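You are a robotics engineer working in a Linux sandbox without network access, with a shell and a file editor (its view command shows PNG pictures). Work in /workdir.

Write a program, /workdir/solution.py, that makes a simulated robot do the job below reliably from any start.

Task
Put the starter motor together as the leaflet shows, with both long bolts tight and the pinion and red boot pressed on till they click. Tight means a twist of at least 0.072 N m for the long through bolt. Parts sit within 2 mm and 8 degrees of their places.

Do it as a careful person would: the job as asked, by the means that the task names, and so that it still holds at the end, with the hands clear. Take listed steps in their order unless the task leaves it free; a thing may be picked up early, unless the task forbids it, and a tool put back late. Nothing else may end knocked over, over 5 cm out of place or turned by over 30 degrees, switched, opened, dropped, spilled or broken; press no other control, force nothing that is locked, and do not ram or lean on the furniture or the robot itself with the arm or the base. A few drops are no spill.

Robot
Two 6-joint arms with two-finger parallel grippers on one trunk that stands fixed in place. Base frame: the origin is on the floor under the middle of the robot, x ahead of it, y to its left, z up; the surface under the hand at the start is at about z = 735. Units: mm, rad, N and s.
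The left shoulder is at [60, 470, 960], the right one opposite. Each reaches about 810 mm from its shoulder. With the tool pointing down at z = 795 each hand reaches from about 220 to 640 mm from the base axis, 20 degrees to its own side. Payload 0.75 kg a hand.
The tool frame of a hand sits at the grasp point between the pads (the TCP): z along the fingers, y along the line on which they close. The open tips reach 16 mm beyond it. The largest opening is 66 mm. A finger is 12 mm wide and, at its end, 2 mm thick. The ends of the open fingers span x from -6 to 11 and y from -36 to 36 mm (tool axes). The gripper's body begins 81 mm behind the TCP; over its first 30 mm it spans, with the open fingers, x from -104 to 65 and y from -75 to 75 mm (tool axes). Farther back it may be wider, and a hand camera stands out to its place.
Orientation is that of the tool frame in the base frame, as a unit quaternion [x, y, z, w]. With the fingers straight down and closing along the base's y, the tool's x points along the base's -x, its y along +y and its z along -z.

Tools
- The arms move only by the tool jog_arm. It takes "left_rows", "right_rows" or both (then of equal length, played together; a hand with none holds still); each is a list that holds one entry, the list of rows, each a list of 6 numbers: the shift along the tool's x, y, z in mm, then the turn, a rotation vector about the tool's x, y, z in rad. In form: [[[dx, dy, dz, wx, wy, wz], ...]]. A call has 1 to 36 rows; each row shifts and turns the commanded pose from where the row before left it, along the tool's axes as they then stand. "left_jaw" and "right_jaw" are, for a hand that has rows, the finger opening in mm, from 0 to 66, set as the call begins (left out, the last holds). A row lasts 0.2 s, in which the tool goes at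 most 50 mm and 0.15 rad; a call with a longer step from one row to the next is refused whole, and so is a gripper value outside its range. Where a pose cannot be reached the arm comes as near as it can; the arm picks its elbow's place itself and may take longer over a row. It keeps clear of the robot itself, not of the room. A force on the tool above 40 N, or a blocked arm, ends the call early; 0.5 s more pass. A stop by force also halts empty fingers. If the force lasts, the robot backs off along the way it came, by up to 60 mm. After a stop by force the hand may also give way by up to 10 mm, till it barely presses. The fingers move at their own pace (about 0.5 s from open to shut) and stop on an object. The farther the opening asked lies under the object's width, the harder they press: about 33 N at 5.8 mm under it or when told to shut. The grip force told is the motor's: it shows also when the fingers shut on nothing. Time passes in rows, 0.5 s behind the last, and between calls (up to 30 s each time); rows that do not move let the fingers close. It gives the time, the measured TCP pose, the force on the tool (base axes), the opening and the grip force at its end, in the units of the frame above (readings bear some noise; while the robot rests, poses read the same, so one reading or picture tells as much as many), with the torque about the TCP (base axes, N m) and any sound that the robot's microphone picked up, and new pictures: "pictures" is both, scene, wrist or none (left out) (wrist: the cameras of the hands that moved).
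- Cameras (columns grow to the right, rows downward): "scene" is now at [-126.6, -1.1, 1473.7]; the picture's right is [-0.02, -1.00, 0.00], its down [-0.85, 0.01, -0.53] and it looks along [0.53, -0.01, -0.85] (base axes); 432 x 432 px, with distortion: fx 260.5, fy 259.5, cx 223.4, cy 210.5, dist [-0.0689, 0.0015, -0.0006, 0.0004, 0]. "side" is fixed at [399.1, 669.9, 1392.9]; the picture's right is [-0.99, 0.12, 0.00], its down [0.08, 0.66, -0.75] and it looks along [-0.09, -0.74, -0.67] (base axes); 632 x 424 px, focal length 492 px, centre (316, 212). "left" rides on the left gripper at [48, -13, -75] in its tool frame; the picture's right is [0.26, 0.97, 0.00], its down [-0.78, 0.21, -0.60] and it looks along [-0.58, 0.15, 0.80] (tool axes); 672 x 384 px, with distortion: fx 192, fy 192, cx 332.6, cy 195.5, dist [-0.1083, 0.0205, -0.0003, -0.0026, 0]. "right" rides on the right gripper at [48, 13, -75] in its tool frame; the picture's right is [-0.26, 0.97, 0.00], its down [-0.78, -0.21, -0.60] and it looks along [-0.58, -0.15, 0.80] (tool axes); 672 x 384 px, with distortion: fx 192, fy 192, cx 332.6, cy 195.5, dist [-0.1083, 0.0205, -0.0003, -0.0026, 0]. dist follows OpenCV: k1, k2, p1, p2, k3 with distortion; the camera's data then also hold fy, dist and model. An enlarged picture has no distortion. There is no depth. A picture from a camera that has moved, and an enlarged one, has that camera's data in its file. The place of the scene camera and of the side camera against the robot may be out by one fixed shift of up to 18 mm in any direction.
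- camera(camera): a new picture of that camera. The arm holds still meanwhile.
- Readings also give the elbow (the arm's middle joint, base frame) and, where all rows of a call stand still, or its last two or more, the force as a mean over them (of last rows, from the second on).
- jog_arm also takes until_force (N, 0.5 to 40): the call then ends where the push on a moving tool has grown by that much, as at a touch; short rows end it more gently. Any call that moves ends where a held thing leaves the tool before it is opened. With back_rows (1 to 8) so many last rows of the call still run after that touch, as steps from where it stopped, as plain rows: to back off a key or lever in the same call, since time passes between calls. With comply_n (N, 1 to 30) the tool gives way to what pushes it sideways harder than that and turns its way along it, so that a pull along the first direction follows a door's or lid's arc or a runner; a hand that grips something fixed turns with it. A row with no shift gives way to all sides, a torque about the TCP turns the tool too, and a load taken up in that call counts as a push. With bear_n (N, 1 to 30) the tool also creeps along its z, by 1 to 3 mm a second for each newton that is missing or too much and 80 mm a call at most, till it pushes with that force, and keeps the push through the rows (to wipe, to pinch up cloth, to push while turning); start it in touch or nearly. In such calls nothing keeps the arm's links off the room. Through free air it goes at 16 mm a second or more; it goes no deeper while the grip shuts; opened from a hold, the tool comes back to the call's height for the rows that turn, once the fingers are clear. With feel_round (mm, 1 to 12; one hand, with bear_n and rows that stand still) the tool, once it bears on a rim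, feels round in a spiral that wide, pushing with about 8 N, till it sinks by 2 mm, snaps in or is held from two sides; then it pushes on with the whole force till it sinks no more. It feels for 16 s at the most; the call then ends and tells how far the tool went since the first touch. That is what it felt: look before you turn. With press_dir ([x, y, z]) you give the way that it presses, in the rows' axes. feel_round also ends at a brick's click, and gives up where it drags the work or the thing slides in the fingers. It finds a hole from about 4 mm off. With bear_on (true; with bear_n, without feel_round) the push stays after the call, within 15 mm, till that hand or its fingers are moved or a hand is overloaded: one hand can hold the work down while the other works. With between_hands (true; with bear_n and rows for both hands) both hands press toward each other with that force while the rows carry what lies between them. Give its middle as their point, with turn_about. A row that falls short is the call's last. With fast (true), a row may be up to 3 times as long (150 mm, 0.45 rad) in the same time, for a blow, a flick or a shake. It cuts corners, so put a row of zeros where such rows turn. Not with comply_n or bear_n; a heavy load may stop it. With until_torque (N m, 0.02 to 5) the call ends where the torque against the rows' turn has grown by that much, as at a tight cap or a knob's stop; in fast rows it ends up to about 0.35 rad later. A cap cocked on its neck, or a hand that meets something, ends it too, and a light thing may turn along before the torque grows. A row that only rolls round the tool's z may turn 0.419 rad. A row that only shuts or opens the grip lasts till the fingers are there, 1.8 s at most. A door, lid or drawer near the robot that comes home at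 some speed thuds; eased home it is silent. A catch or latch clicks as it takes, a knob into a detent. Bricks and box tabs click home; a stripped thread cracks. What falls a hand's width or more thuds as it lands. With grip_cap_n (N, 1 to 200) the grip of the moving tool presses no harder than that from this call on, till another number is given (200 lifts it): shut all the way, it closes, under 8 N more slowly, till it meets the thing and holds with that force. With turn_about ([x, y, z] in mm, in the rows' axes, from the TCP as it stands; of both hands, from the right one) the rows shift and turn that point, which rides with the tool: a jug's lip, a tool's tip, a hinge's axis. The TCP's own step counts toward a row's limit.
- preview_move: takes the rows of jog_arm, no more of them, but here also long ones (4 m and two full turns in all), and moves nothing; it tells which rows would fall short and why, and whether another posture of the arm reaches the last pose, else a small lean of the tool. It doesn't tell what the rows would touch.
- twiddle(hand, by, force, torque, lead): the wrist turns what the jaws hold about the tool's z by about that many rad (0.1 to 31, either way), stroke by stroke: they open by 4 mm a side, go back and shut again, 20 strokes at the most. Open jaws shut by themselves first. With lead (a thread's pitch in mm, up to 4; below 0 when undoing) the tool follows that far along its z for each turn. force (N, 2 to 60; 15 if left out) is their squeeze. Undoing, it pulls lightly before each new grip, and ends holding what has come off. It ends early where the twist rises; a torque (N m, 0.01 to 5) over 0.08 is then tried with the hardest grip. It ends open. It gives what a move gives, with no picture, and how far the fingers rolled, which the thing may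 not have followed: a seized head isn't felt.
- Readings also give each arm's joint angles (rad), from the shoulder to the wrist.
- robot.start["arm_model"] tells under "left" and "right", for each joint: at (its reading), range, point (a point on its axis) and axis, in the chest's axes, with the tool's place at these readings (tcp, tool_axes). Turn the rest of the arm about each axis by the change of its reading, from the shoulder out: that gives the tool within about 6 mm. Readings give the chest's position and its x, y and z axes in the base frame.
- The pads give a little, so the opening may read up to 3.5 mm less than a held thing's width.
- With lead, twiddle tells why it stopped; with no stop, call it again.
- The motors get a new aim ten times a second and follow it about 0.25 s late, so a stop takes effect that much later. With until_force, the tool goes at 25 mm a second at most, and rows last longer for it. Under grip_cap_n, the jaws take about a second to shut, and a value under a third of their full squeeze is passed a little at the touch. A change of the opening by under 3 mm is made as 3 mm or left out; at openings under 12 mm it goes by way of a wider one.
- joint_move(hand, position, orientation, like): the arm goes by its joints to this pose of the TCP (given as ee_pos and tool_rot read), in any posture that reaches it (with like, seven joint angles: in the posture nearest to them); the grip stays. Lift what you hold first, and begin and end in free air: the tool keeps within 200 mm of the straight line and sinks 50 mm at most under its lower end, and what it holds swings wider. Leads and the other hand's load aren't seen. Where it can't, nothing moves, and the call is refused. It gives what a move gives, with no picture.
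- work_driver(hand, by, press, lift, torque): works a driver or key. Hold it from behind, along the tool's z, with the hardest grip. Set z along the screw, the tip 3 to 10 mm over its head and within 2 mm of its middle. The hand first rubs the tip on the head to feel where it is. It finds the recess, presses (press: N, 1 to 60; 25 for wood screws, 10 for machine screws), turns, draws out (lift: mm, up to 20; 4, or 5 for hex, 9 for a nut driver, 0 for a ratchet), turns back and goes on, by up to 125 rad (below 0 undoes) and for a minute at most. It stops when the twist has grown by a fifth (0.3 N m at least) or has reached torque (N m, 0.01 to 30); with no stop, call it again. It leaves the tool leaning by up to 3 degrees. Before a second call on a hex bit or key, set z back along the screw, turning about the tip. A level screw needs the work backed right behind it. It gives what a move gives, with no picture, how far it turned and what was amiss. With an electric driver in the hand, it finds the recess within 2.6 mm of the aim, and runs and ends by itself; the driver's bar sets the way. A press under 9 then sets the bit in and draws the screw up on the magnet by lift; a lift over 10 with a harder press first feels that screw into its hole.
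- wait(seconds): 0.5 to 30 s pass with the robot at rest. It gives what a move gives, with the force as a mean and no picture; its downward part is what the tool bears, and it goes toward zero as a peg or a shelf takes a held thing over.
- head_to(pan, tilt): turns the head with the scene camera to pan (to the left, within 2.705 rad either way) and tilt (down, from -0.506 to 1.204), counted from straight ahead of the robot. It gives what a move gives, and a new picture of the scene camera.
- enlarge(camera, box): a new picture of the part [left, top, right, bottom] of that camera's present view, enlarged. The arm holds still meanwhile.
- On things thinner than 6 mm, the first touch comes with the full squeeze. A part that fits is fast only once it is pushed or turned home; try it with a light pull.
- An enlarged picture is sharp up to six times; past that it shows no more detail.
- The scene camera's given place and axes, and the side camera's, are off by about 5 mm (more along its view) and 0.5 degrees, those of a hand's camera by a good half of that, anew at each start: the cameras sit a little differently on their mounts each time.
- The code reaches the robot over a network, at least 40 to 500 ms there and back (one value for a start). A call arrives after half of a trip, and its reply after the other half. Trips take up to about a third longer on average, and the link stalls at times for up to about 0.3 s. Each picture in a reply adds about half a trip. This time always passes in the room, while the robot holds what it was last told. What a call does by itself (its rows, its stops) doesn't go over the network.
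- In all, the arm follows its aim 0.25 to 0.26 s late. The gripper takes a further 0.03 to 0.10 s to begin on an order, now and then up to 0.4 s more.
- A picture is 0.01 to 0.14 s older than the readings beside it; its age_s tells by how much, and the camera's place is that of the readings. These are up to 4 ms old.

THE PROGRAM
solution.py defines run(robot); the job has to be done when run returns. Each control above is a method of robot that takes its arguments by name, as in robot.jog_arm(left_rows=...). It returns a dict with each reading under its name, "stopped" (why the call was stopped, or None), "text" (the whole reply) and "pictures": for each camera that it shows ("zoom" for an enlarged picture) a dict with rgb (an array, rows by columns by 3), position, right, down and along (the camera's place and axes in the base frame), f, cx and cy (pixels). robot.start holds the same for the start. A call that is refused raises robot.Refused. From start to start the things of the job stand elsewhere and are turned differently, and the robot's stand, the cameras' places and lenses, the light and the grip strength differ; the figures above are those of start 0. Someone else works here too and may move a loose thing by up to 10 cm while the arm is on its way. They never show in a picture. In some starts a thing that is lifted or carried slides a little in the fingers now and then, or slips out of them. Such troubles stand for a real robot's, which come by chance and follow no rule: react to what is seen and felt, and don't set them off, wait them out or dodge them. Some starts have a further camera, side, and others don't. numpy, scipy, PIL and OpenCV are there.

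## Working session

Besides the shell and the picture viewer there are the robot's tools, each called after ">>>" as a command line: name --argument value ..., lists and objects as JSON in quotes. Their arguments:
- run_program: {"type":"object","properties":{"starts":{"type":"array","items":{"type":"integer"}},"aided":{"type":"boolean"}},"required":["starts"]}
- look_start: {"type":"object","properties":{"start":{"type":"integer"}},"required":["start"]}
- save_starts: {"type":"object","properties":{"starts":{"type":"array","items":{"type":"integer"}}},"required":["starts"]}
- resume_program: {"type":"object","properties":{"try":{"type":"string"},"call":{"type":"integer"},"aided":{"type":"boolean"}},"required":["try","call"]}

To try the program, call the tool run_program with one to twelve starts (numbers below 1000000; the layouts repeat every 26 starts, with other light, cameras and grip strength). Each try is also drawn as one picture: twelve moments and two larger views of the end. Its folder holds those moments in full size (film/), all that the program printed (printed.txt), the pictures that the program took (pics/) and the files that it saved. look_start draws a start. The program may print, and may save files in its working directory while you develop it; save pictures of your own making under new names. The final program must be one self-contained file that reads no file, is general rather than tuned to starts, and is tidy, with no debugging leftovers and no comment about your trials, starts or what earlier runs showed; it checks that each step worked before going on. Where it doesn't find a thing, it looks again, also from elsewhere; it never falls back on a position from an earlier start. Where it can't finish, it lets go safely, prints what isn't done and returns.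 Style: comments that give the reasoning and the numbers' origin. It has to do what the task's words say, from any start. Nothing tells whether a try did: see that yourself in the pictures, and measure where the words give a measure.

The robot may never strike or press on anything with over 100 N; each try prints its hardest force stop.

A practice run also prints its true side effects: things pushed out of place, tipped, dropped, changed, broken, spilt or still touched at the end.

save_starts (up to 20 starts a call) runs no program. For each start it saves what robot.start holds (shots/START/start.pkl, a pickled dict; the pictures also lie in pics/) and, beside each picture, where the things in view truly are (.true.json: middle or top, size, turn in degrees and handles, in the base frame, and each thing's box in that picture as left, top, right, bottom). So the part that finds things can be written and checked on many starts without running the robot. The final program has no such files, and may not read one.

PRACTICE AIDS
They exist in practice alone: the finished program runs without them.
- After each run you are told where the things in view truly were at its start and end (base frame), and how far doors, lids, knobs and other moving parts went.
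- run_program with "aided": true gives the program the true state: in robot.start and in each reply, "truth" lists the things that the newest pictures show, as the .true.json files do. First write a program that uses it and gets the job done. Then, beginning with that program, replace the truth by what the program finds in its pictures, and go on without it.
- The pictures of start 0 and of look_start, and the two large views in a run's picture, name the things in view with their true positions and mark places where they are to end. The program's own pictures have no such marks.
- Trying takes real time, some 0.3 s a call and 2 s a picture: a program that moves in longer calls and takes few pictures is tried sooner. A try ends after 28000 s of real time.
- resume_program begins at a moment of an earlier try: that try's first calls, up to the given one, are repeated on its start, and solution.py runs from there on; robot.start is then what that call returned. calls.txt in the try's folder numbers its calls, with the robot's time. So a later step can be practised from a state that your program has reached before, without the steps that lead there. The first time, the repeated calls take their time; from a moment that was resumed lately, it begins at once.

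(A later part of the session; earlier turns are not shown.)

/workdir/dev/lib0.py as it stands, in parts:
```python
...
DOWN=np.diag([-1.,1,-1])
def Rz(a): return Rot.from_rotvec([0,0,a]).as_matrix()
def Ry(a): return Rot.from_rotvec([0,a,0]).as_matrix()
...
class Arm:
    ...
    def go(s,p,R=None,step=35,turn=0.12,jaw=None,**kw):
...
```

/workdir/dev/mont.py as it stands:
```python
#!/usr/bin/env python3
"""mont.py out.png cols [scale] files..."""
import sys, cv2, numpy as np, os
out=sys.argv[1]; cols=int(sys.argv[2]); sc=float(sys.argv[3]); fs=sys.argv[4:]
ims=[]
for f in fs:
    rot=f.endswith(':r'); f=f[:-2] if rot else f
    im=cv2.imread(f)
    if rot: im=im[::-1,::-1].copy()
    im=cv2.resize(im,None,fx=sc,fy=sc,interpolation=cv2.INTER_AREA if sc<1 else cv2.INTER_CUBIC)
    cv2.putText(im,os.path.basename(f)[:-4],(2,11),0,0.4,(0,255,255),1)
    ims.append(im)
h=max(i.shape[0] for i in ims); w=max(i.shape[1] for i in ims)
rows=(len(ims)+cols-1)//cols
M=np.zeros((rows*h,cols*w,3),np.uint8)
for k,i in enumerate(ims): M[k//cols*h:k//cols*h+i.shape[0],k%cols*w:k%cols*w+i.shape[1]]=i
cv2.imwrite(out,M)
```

View /tmp/a.png

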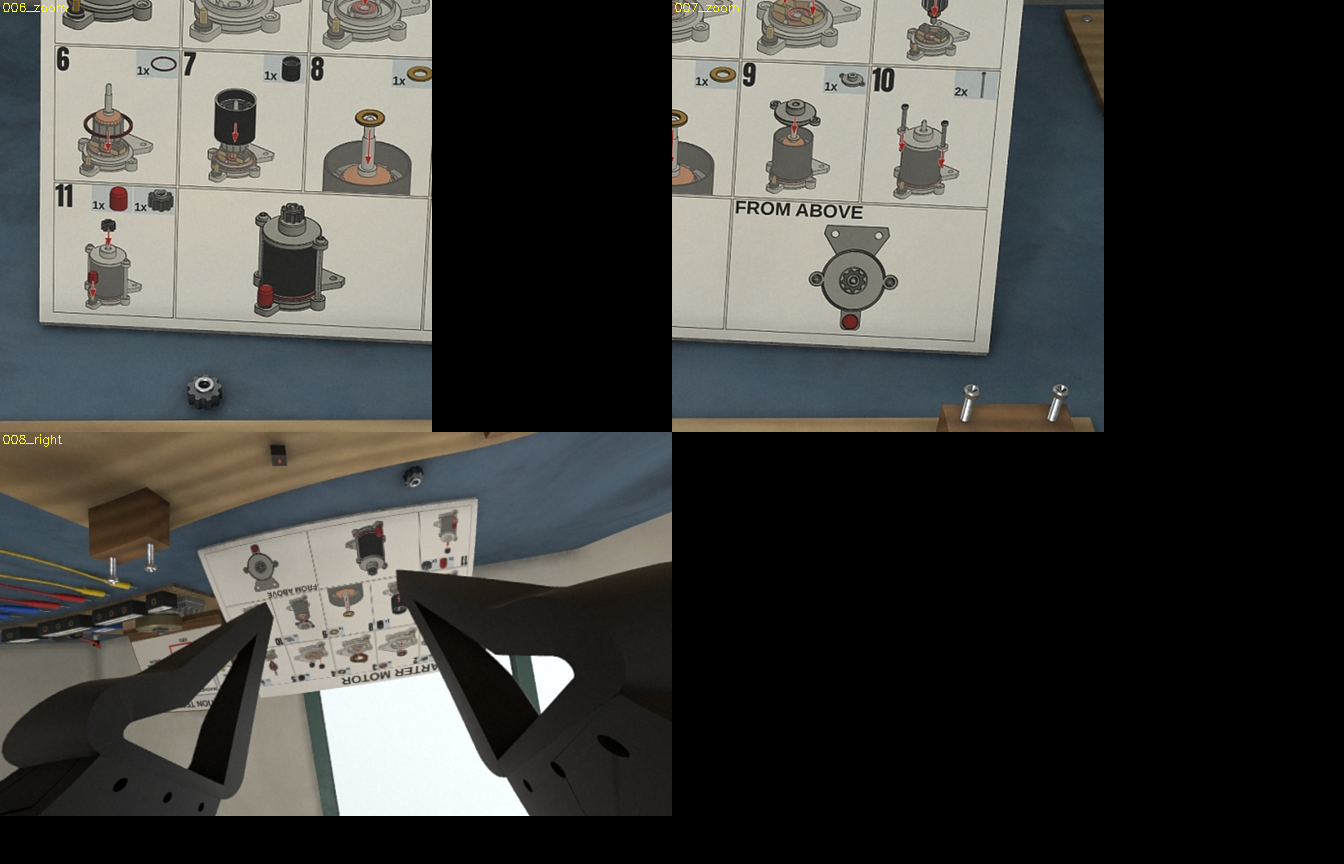

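```bash
cd /workdir/runs/005_start0/pics; python3 /workdir/dev/mont.py /tmp/a.png 3 0.8 014_zoom.png:r 013_zoom.png:r 012_zoom.png:r 011_zoom.png:r 010_zoom.png:r 009_zoom.png:r 008_zoom.png:r 007_zoom.png:r 006_zoom.png:r;  python3 /workdir/dev/mont.py /tmp/b.png 2 1 018_zoom.png 021_zoom.png 023_zoom.png 025_zoom.png 029_zoom.png 034_zoom.png; python3 /workdir/dev/mont.py /tmp/c.png 2 1 047_zoom.png 049_zoom.png 052_zoom.png 055_zoom.png 059_zoom.png 062_zoom.png
```

```text
(no output)
```

View /tmp/a.png

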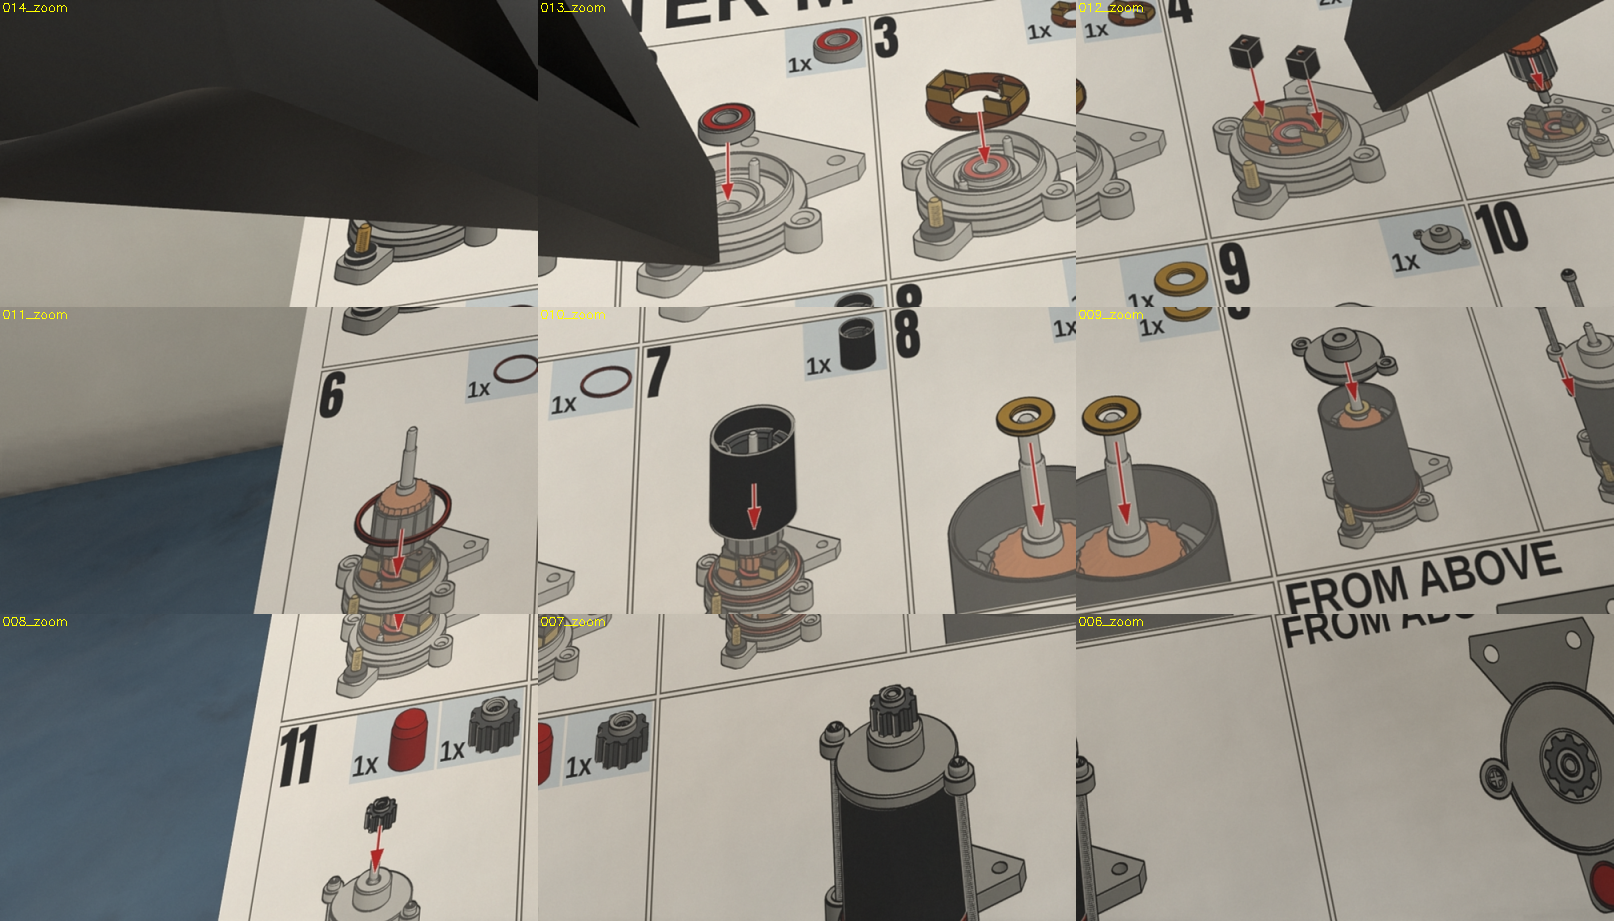

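View /tmp/b.png

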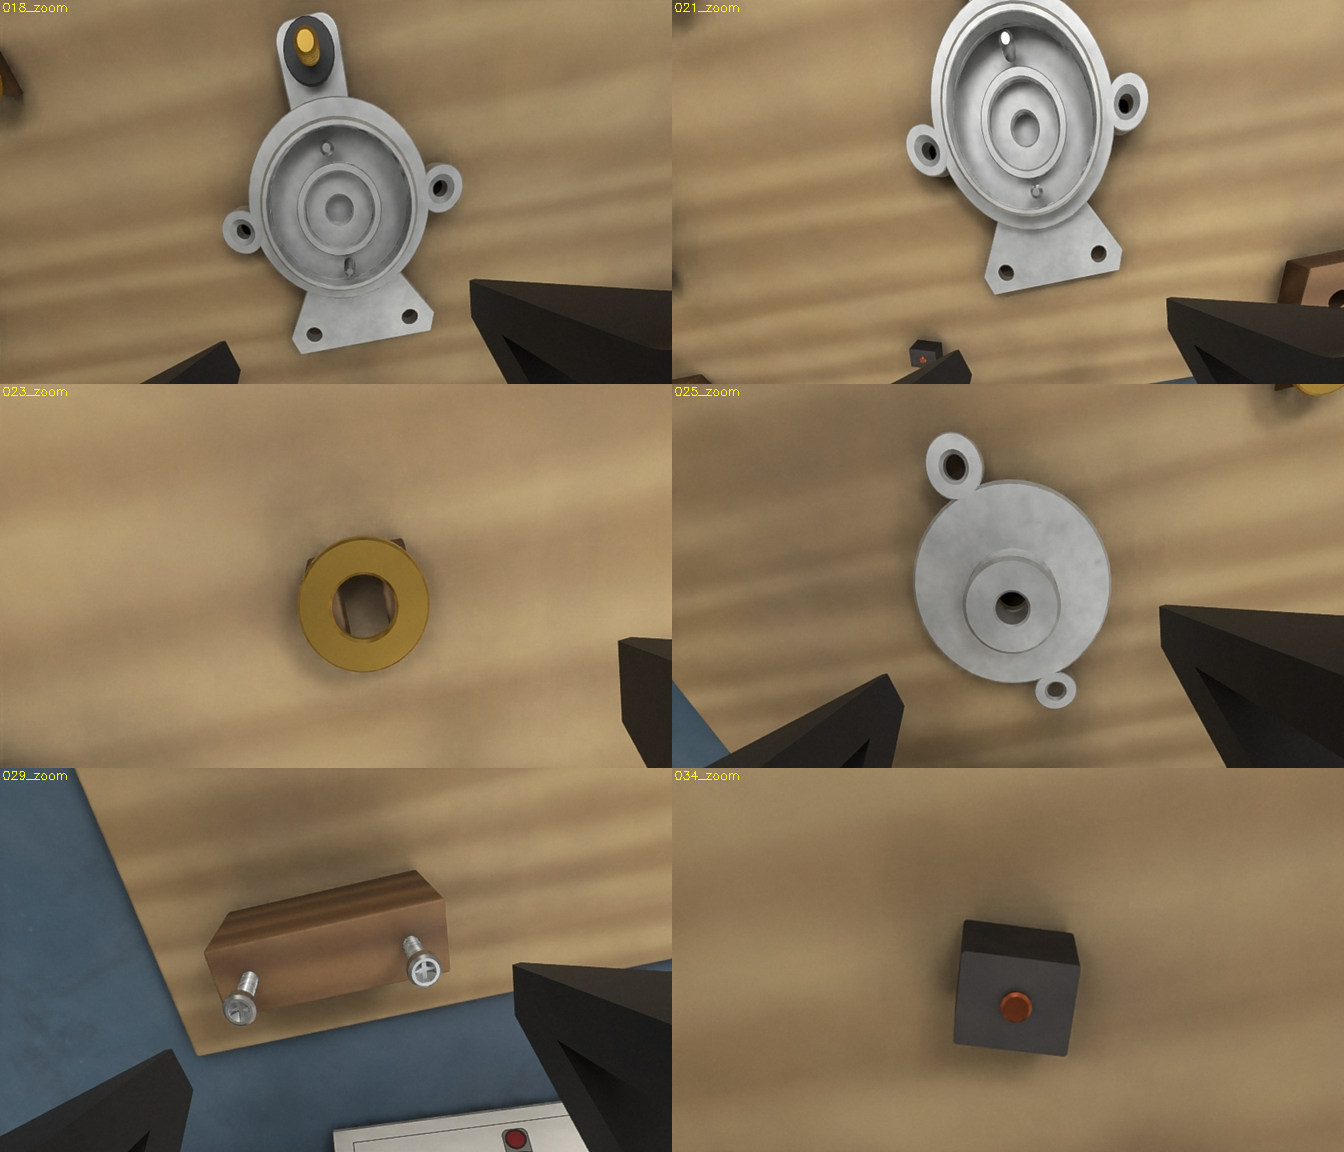

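View /tmp/c.png

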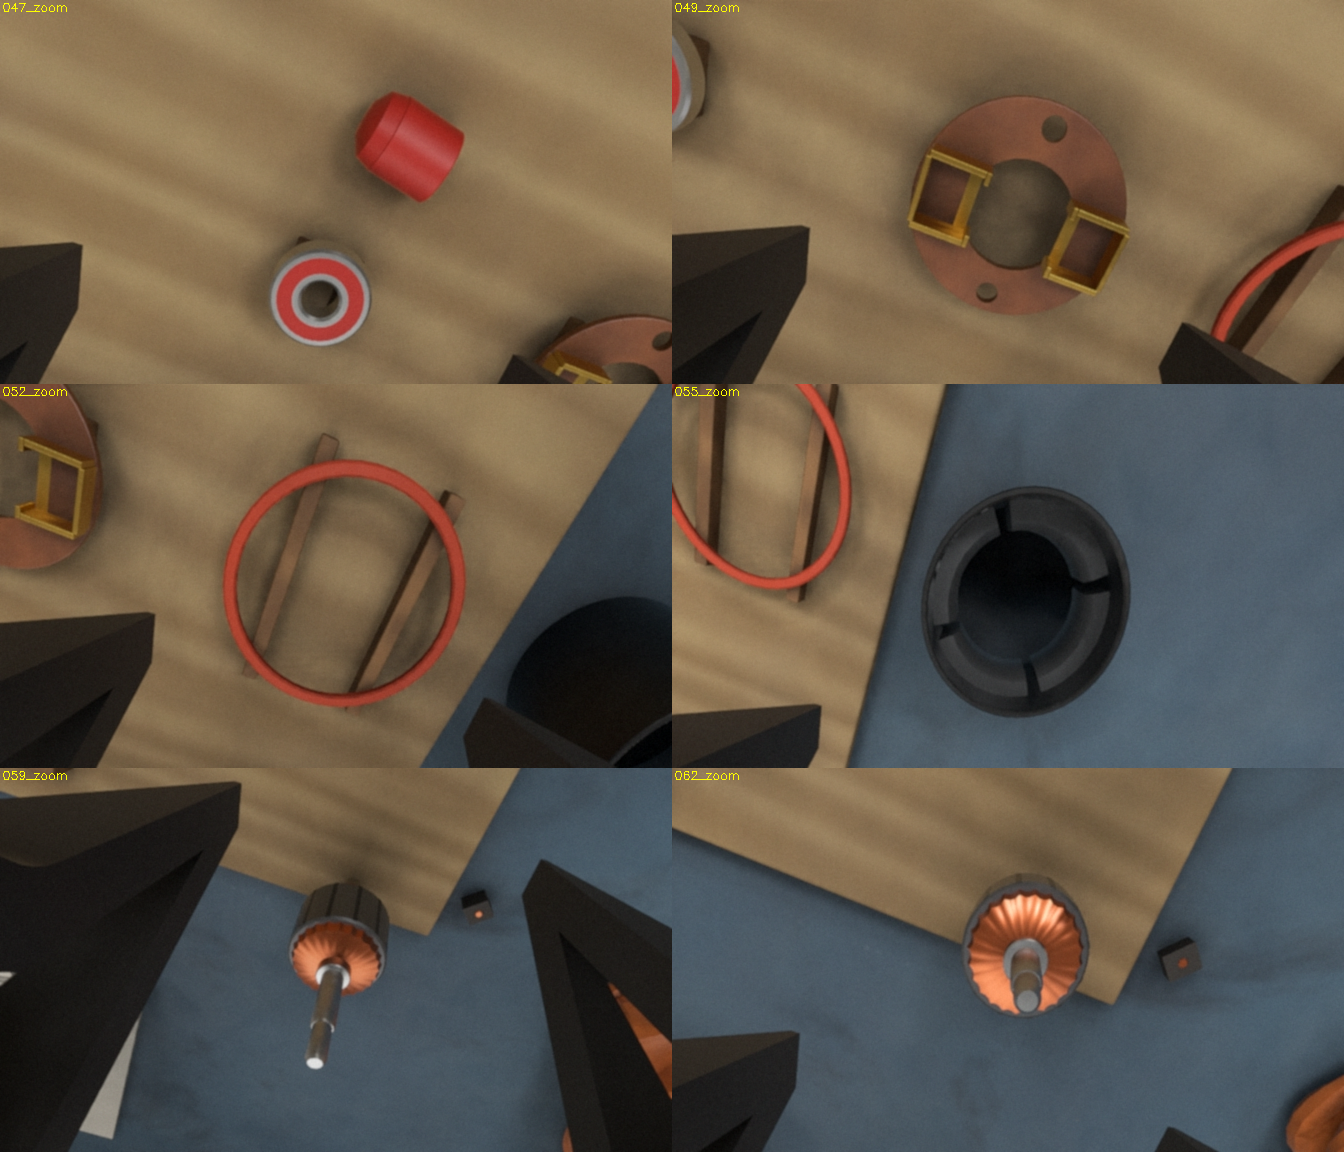

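```bash
cd /workdir; cat > dev/layouts.py <<'E'
import pickle, numpy as np, cv2, json, glob
def things(i):
    th={}
    for f in glob.glob(f'/workdir/shots/{i}/pics/*.true.json'):
        for t in json.load(open(f))['things']:
            if 'centre' in t: th[(t['name'],tuple(t['centre']))]=t
    return list(th.values())
if __name__=='__main__':
  S=0.42
  tiles=[]
  for i in range(26):
    im=np.full((int(520*S),int(900*S),3),255,np.uint8)
    def px(p): return (int((450-p[1])*S),int((680-p[0])*S))
    for t in sorted(things(i),key=lambda t:-t['size'][0]*t['size'][1]):
        c=np.array(t['centre'][:2]); a=np.radians(t.get('yaw',0)); sx,sy,sz=t['size']
        if t.get('tilt',0)>60: sx=sz
        R=np.array([[np.cos(a),-np.sin(a)],[np.sin(a),np.cos(a)]])
        pts=np.array([px(c+R@[x*sx/2,y*sy/2]) for x,y in((1,1),(1,-1),(-1,-1),(-1,1))])
        n=t['name']
        col={'boot':(0,0,255),'pinion':(255,0,0),'armature':(0,128,255),'housing':(0,0,0),'cover':(0,160,0),'brush':(200,0,200)}.get(n.split()[-1],(150,150,150))
        if col==(150,150,150): cv2.polylines(im,[pts],True,col,1)
        else: cv2.fillPoly(im,[pts],col)
        if t.get('tilt',0) not in (0,) and 'boot' not in n: cv2.putText(im,str(t.get('tilt')),px(c+[-25,0]),0,0.35,(0,0,255))
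    for sy in (470,-470): cv2.circle(im,px([60,sy]),int(600*S),(200,220,200),1)
    cv2.putText(im,str(i),(2,14),0,0.5,(0,0,0)); cv2.rectangle(im,(0,0),im.shape[1::-1],(0,0,0))
    tiles.append(im)
  tiles+= [tiles[0]*0]*2
  cv2.imwrite('/tmp/a.png',np.vstack([np.hstack(tiles[k:k+4]) for k in range(0,28,4)]))
E
python3 dev/layouts.py; grep brush /tmp/all.txt | grep carbon | grep -v " 0 \["; for i in $(seq 0 13); do python3 - <<E
import sys; sys.path.insert(0,'dev')
from layouts import things
import numpy as np
a=things($i); b=things($i+26)
d=[(t['name'],t['centre'],t.get('yaw'),t.get('tilt')) for t in b if not any(u['name']==t['name'] and np.abs(np.array(u['centre'])-t['centre']).max()<2 for u in a)]
print($i,d)
E
done
```

```text
    carbon brush       [572.0, 283.0, 740.0] -13.0 90 [735.0, 745.0] 
0 []
1 [('green cross screwdriver', [230.0, -280.0, 760.0], -90.0, 0)]
2 []
3 [('green cross screwdriver', [238.0, -244.0, 760.0], -87.0, 0)]
4 [('starter parts board', [379.0, -43.0, 765.0], -91.0, 0)]
5 []
6 []
7 []
8 []
9 [('carbon brush', [549.0, 199.0, 741.0], -84.0, 0)]
10 []
11 []
12 []
13 []Traceback (most recent call last):
  File "/workdir/dev/layouts.py", line 14, in <module>
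    for t in sorted(things(i),key=lambda t:-t['size'][0]*t['size'][1]):
             ~~~~~~^^^^^^^^^^^^^^^^^^^^^^^^^^^^^^^^^^^^^^^^^^^^^^^^^^^
  File "/workdir/dev/layouts.py", line 14, in <lambda>
    for t in sorted(things(i),key=lambda t:-t['size'][0]*t['size'][1]):
                                            ~^^^^^^^^
KeyError: 'size'
```

View /tmp/a.png

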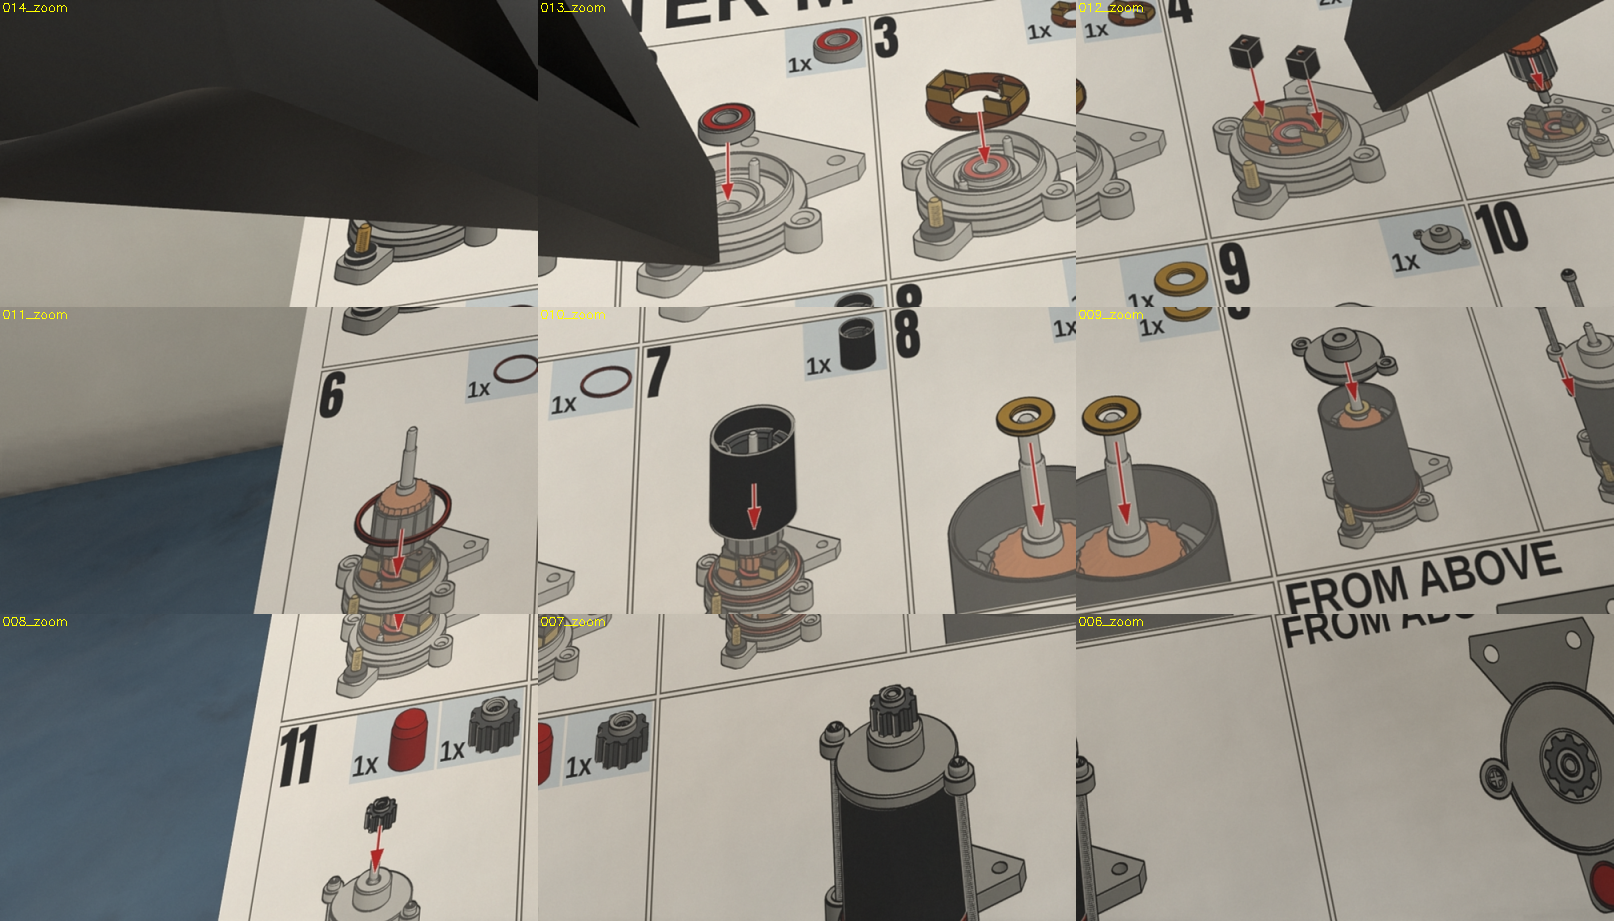

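```bash
cd /workdir; rm -f /tmp/a.png; sed -i "s/if 'centre' in t: th/if 'centre' in t and 'size' in t: th/" dev/layouts.py; python3 dev/layouts.py; grep -v -E "starter|carbon|long th|steel|red |brown|brass|black mag|ball|green|==" /tmp/all.txt
```

```text
    yellow patch lead  [514.0, -515.0, 737.0] None None None 
```

View /tmp/a.png

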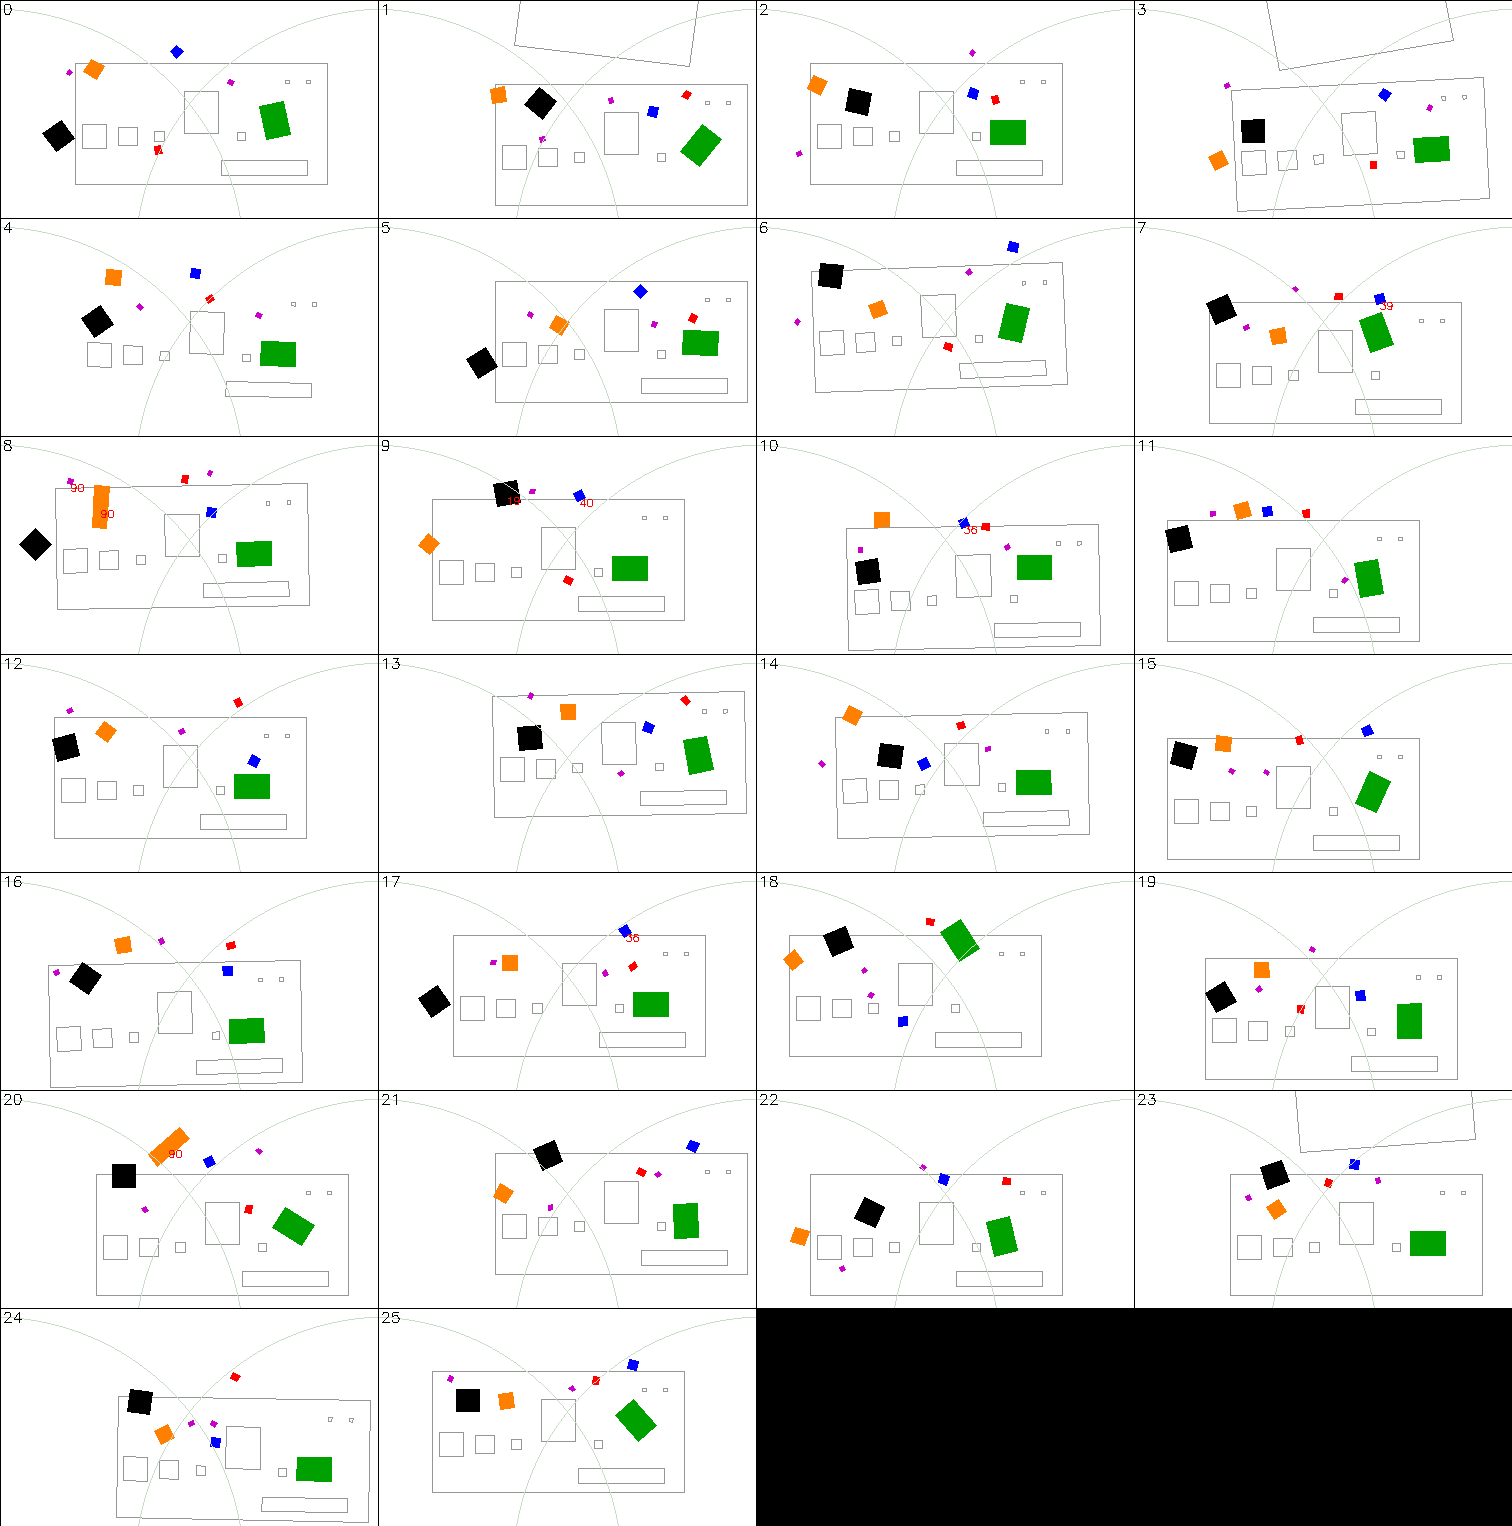

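```bash
cd /workdir; rm -f /tmp/a.png; python3 - <<'E'
import pickle, numpy as np, cv2
t=[]
for i in list(range(1,21)):
    s=pickle.load(open(f'shots/{i}/start.pkl','rb'))
    im=s['pictures']['scene']['rgb'][90:260,70:370,::-1].copy()
    cv2.putText(im,str(i),(2,14),0,0.5,(0,255,255)); t.append(im)
cv2.imwrite('/tmp/a.png',np.vstack([np.hstack(t[k:k+5]) for k in range(0,20,5)]))
for i in range(0,40,3):
    s=pickle.load(open(f'shots/{i}/start.pkl','rb'))
    print(i,[(c,p['f'],p['cx'],p['cy'],p.get('fy'),list(map(float,p.get('dist',[])))) for c,p in s['pictures'].items() if c in('left','right')], 'side' in s['pictures'], s['chest position'])
E
```

```text
0 [('right', 192.0, 332.6, 195.5, 192.0, [-0.1083, 0.0205, -0.0003, -0.0026, 0.0]), ('left', 192.0, 332.6, 195.5, 192.0, [-0.1083, 0.0205, -0.0003, -0.0026, 0.0])] True [0.0, 0.1, 960.1]
3 [('right', 192.0, 332.6, 195.5, 192.0, [-0.1083, 0.0205, -0.0003, -0.0026, 0.0]), ('left', 192.0, 332.6, 195.5, 192.0, [-0.1083, 0.0205, -0.0003, -0.0026, 0.0])] True [-0.0, -0.0, 960.0]
6 [('right', 192.0, 332.6, 195.5, 192.0, [-0.1083, 0.0205, -0.0003, -0.0026, 0.0]), ('left', 192.0, 332.6, 195.5, 192.0, [-0.1083, 0.0205, -0.0003, -0.0026, 0.0])] True [0.0, -0.0, 959.8]
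9 [('right', 192.0, 332.6, 195.5, 192.0, [-0.1083, 0.0205, -0.0003, -0.0026, 0.0]), ('left', 192.0, 332.6, 195.5, 192.0, [-0.1083, 0.0205, -0.0003, -0.0026, 0.0])] True [0.1, 0.2, 960.1]
12 [('right', 192.0, 332.6, 195.5, 192.0, [-0.1083, 0.0205, -0.0003, -0.0026, 0.0]), ('left', 192.0, 332.6, 195.5, 192.0, [-0.1083, 0.0205, -0.0003, -0.0026, 0.0])] True [-0.1, -0.0, 960.1]
15 [('right', 192.0, 332.6, 195.5, 192.0, [-0.1083, 0.0205, -0.0003, -0.0026, 0.0]), ('left', 192.0, 332.6, 195.5, 192.0, [-0.1083, 0.0205, -0.0003, -0.0026, 0.0])] True [0.0, 0.1, 960.0]
18 [('right', 192.0, 332.6, 195.5, 192.0, [-0.1083, 0.0205, -0.0003, -0.0026, 0.0]), ('left', 192.0, 332.6, 195.5, 192.0, [-0.1083, 0.0205, -0.0003, -0.0026, 0.0])] True [0.0, -0.2, 960.0]
21 [('right', 192.0, 332.6, 195.5, 192.0, [-0.1083, 0.0205, -0.0003, -0.0026, 0.0]), ('left', 192.0, 332.6, 195.5, 192.0, [-0.1083, 0.0205, -0.0003, -0.0026, 0.0])] True [0.0, -0.1, 960.1]
24 [('right', 192.0, 332.6, 195.5, 192.0, [-0.1083, 0.0205, -0.0003, -0.0026, 0.0]), ('left', 192.0, 332.6, 195.5, 192.0, [-0.1083, 0.0205, -0.0003, -0.0026, 0.0])] True [-0.1, -0.1, 960.0]
27 [('right', 192.0, 332.6, 195.5, 192.0, [-0.1083, 0.0205, -0.0003, -0.0026, 0.0]), ('left', 192.0, 332.6, 195.5, 192.0, [-0.1083, 0.0205, -0.0003, -0.0026, 0.0])] True [-0.0, 0.1, 960.0]
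30 [('right', 192.0, 332.6, 195.5, 192.0, [-0.1083, 0.0205, -0.0003, -0.0026, 0.0]), ('left', 192.0, 332.6, 195.5, 192.0, [-0.1083, 0.0205, -0.0003, -0.0026, 0.0])] True [0.1, -0.2, 959.9]
33 [('right', 192.0, 332.6, 195.5, 192.0, [-0.1083, 0.0205, -0.0003, -0.0026, 0.0]), ('left', 192.0, 332.6, 195.5, 192.0, [-0.1083, 0.0205, -0.0003, -0.0026, 0.0])] True [0.0, -0.0, 960.0]
36 [('right', 192.0, 332.6, 195.5, 192.0, [-0.1083, 0.0205, -0.0003, -0.0026, 0.0]), ('left', 192.0, 332.6, 195.5, 192.0, [-0.1083, 0.0205, -0.0003, -0.0026, 0.0])] True [-0.2, -0.1, 960.1]
39 [('right', 192.0, 332.6, 195.5, 192.0, [-0.1083, 0.0205, -0.0003, -0.0026, 0.0]), ('left', 192.0, 332.6, 195.5, 192.0, [-0.1083, 0.0205, -0.0003, -0.0026, 0.0])] True [0.0, -0.0, 960.0]
```

View /tmp/a.png

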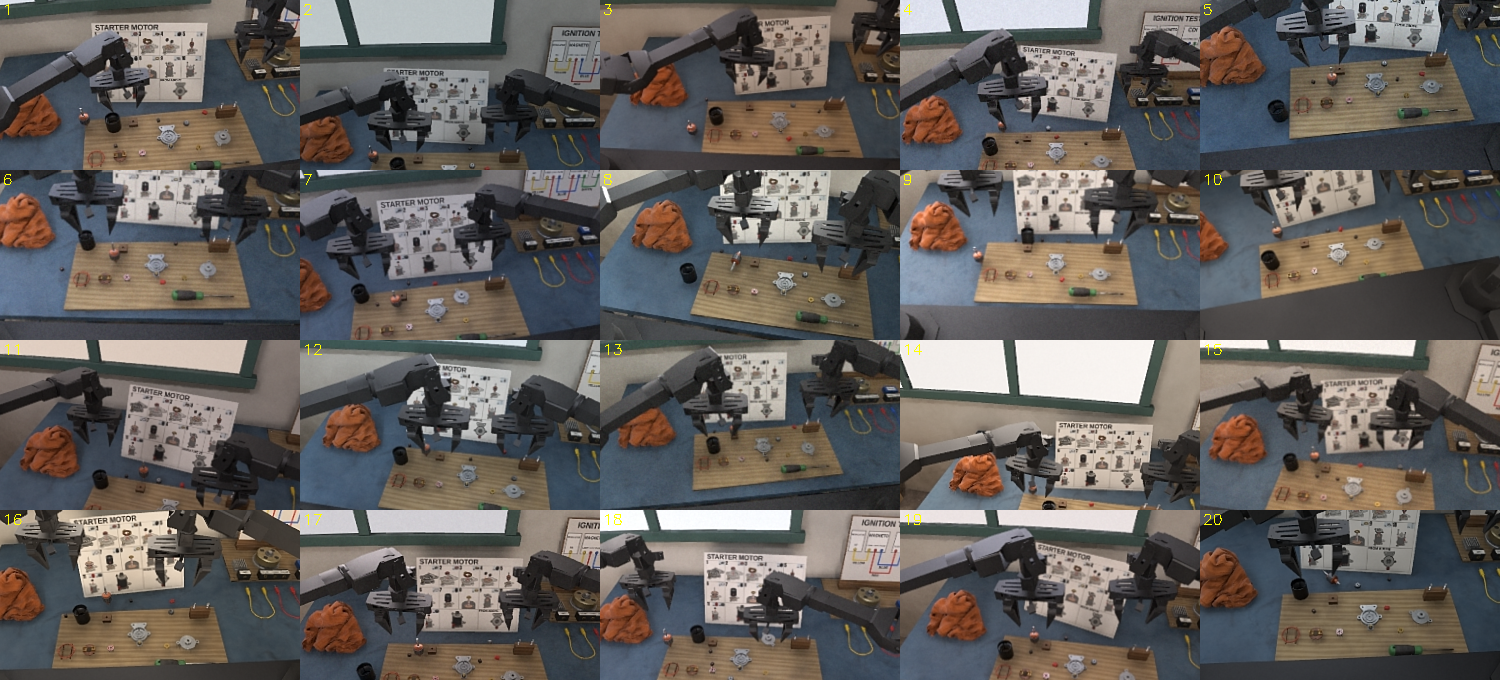

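```bash
cd /workdir; cat >> dev/lib0.py <<'E'
class Kin:
    def __init__(s,m,chest=np.array([0,0,960.])):
        k=[0,1,3,4,5,6]
        s.at=np.array(m['at'])[k]; s.pt=np.array(m['point'])[k]+chest; s.ax=np.array(m['axis'])[k]
        s.ax/=np.linalg.norm(s.ax,axis=1)[:,None]
        s.tcp=np.array(m['tcp'])+chest; s.R0=Rot.from_matrix(np.array(m['tool_axes']).T).as_matrix(); s.rng=np.array(m['range'])[k]
    def fk(s,q,jac=False):
        R=np.eye(3); t=np.zeros(3); A=[];P=[]
        for j in range(6):
            A.append(R@s.ax[j]); P.append(R@s.pt[j]+t)
            Rj=Rot.from_rotvec(s.ax[j]*(q[j]-s.at[j])).as_matrix()
            t=t+R@(s.pt[j]-Rj@s.pt[j]); R=R@Rj
        p=R@s.tcp+t
        if jac: return p,R@s.R0,np.vstack([np.cross(A,p-np.array(P)).T,np.array(A).T])
        return p,R@s.R0
    def ik(s,p,R,q):
        q=np.array(q,float)
        for i in range(40):
            pp,RR,J=s.fk(q,True)
            e=np.r_[p-pp,Rot.from_matrix(R@RR.T).as_rotvec()*200]; J=J*np.array([1,1,1,200,200,200])[:,None]
            if np.abs(e).max()<1e-3: break
            d=np.linalg.solve(J.T@J+np.eye(6)*1,J.T@e); q+=d*min(1,0.3/np.abs(d).max())
        return q
def joints(r,n): return np.array(r[n+'_joint angles'])[[0,1,3,4,5,6]]
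def slim(r): return {k:v for k,v in r.items() if k not in('pictures','text')}
E
cat dev/lib0.py > solution.py; cat >> solution.py <<'E'
def run(robot):
    L=Arm(robot,'left'); R=Arm(robot,'right')
    L.go([330,380,1000])
    K=Kin(robot.start['arm_model']['right'])
    rng=np.random.default_rng(0); log=[]
    def rec(tag,r):
        log.append((tag,R.p.copy(),R.R.copy(),slim(r)))
    c=np.array([400,-80,860.]); R0=Rz(0.8)@Ry(-0.2)@DOWN
    for i in range(14):
        r=R.go(c+rng.uniform(-40,40,3),Rot.from_rotvec(rng.uniform(-.2,.2,3)).as_matrix()@R0); rec('big',r)
        if i%3==0:
            for k in (1,2,4,10): rec('wait%d'%k,robot.wait(seconds=k))
    R.go(c,R0); rec('big',R.last)
    for ax in range(3):
        for sg in (1,-1):
            for k in range(12):
                d=np.zeros(3); d[ax]=sg*(2 if ax==2 else 1)
                rec('small',R.go(R.p+d))
    pickle.dump((robot.start['arm_model'],slim(robot.start),log),open('fric.pkl','wb'))
    print(robot.preview_move(right_rows=[[[0,0,0,0,0,0],[-300,0,0,0,0,0]]])['text'])
E
```

```text
(no output)
```

>>> run_program --starts '[0]'

```text
start 0: the program ran to its end; ended at 195 s after 109 calls; force stops 0; side effects: none; picture: runs/006_start0/film.png
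truly, at the start (base frame, mm): starter end bracket middle [412.0, -30.0, 756.0], turned -90.0 degrees; ball bearing middle [355.0, 70.0, 756.0], turned -90.0 degrees; brown brush holder middle [355.0, 145.0, 758.0], turned -90.0 degrees; carbon brush middle [484.0, -100.0, 751.0], turned 160.0 degrees; carbon brush middle [507.0, 285.0, 741.0], turned 46.0 degrees; starter armature middle [515.0, 226.0, 795.0], turned 148.0 degrees; red seal ring middle [355.0, 225.0, 754.0], turned -90.0 degrees; black magnet housing middle [356.0, 310.0, 763.0], turned -54.0 degrees; brass shim middle [355.0, -125.0, 754.0], turned -90.0 degrees; starter nose cover middle [393.0, -205.0, 756.0], turned 12.0 degrees; long through bolt middle [485.0, -235.0, 782.0], turned -90.0 degrees; long through bolt middle [485.0, -285.0, 782.0], turned -90.0 degrees; steel pinion middle [557.0, 29.0, 741.0], turned 46.0 degrees; red terminal boot middle [323.0, 73.0, 752.0], turned -171.0 degrees; starter parts board middle [385.0, -30.0, 765.0], turned -90.0 degrees; green cross screwdriver middle [280.0, -180.0, 760.0], turned -90.0 degrees
truly, at the end (base frame, mm): starter end bracket middle [412.0, -30.0, 756.0], turned -90.0 degrees; ball bearing middle [355.0, 70.0, 756.0], turned -90.0 degrees; brown brush holder middle [355.0, 145.0, 758.0], turned -90.0 degrees; carbon brush middle [484.0, -100.0, 751.0], turned 160.0 degrees; carbon brush middle [507.0, 285.0, 741.0], turned 46.0 degrees; starter armature middle [515.0, 226.0, 795.0], turned 148.0 degrees; red seal ring middle [355.0, 225.0, 754.0], turned -90.0 degrees; black magnet housing middle [356.0, 310.0, 763.0], turned -54.0 degrees; brass shim middle [355.0, -125.0, 754.0], turned -90.0 degrees; starter nose cover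 middle [393.0, -205.0, 756.0], turned 12.0 degrees; long through bolt middle [485.0, -235.0, 782.0], turned -90.0 degrees; long through bolt middle [485.0, -285.0, 782.0], turned -90.0 degrees; steel pinion middle [557.0, 29.0, 741.0], turned 46.0 degrees; red terminal boot middle [323.0, 73.0, 752.0], turned -171.0 degrees; starter parts board middle [385.0, -30.0, 765.0], turned -90.0 degrees; green cross screwdriver middle [280.0, -180.0, 760.0], turned -90.0 degrees
-2.1  -2.1 -15.7] [-1.46  1.13 -0.03] F [0.7, 0.7, -2.0] w 65.9 None t 174.2
right cmd [400. -80. 868.] err [ -2.3  -2.9 -17.5] [-1.66  1.29  0.07] F [0.7, -0.2, -2.8] w 65.9 None t 175.2
right cmd [400. -80. 870.] err [ -2.9  -3.4 -17.4] [-1.71  1.4   0.07] F [0.8, 0.5, -3.3] w 65.9 None t 176.2
right cmd [400. -80. 872.] err [ -3.1  -3.4 -18.3] [-1.7   1.4  -0.03] F [-0.5, 0.4, -1.9] w 65.9 None t 177.1
right cmd [400. -80. 874.] err [ -2.7  -3.  -16.7] [-1.5   1.23 -0.03] F [0.3, 1.2, -1.7] w 65.9 None t 178.1
right cmd [400. -80. 876.] err [ -3.   -3.5 -17.4] [-1.65  1.3  -0.04] F [0.2, 1.1, -1.6] w 65.9 None t 179.1
right cmd [400. -80. 878.] err [ -2.8  -3.7 -18.5] [-1.7   1.4  -0.03] F [-0.8, -0.9, -2.9] w 65.9 None t 180.0
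right cmd [400. -80. 880.] err [ -3.2  -3.9 -18.2] [-1.7   1.4  -0.03] F [-0.8, -0.4, -3.1] w 65.9 None t 181.0
right cmd [400. -80. 882.] err [ -2.7  -3.2 -17.7] [-1.7   1.4  -0.03] F [-1.0, -0.8, -2.6] w 65.9 None t 182.0
right cmd [400. -80. 884.] err [ -2.8  -3.  -18.5] [-1.7   1.4  -0.03] F [-0.5, 0.1, -3.4] w 65.9 None t 182.9
right cmd [400. -80. 882.] err [ -2.5  -2.9 -15.8] [-1.7   1.4  -0.03] F [-0.1, -0.5, -1.6] w 65.9 None t 183.9
right cmd [400. -80. 880.] err [ -1.7  -2.1 -13.3] [-1.46  1.13 -0.03] F [2.1, 2.7, -0.9] w 65.9 None t 184.9
right cmd [400. -80. 878.] err [ -1.1  -1.3 -11. ] [-1.16  1.01 -0.02] F [2.3, 2.6, -1.0] w 65.9 None t 185.8
right cmd [400. -80. 876.] err [-0.5 -0.4 -8.8] [-0.92  0.73  0.02] F [4.5, 4.0, -0.8] w 65.9 None t 186.8
right cmd [400. -80. 874.] err [-0.2  0.  -7.1] [-0.71  0.57 -0.08] F [4.0, 3.4, -0.3] w 65.9 None t 187.8
right cmd [400. -80. 872.] err [-0.2 -0.3 -5.8] [-0.71  0.57 -0.08] F [3.1, 3.7, -0.6] w 65.9 None t 188.7
right cmd [400. -80. 870.] err [ 0.2  0.2 -3.7] [-0.52  0.4  -0.08] F [2.5, 1.8, 0.1] w 65.9 None t 189.7
right cmd [400. -80. 868.] err [ 0.7  0.7 -1.8] [-0.33  0.23 -0.08] F [2.9, 3.0, -0.1] w 65.9 None t 190.7
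right cmd [400. -80. 866.] err [1.  1.1 0.1] [-0.13  0.07 -0.08] F [0.4, 1.8, 0.6] w 65.9 None t 191.6
right cmd [400. -80. 864.] err [1.5 1.7 1.7] [ 0.02  0.01 -0.07] F [0.7, 0.9, 0.2] w 65.9 None t 192.6
right cmd [400. -80. 862.] err [1.7 2.  3.5] [ 0.22 -0.17 -0.03] F [1.2, 1.7, 0.9] w 65.9 None t 193.6
right cmd [400. -80. 860.] err [2.2 2.5 5.3] [ 0.3  -0.38 -0.04] F [0.5, 3.0, 1.4] w 65.9 None t 194.5
right hand would fall short: row 2 (row 2: the arm is stretched; short by 184.0 mm and 0.0 rad; no clear posture reaches the last pose from here)
```

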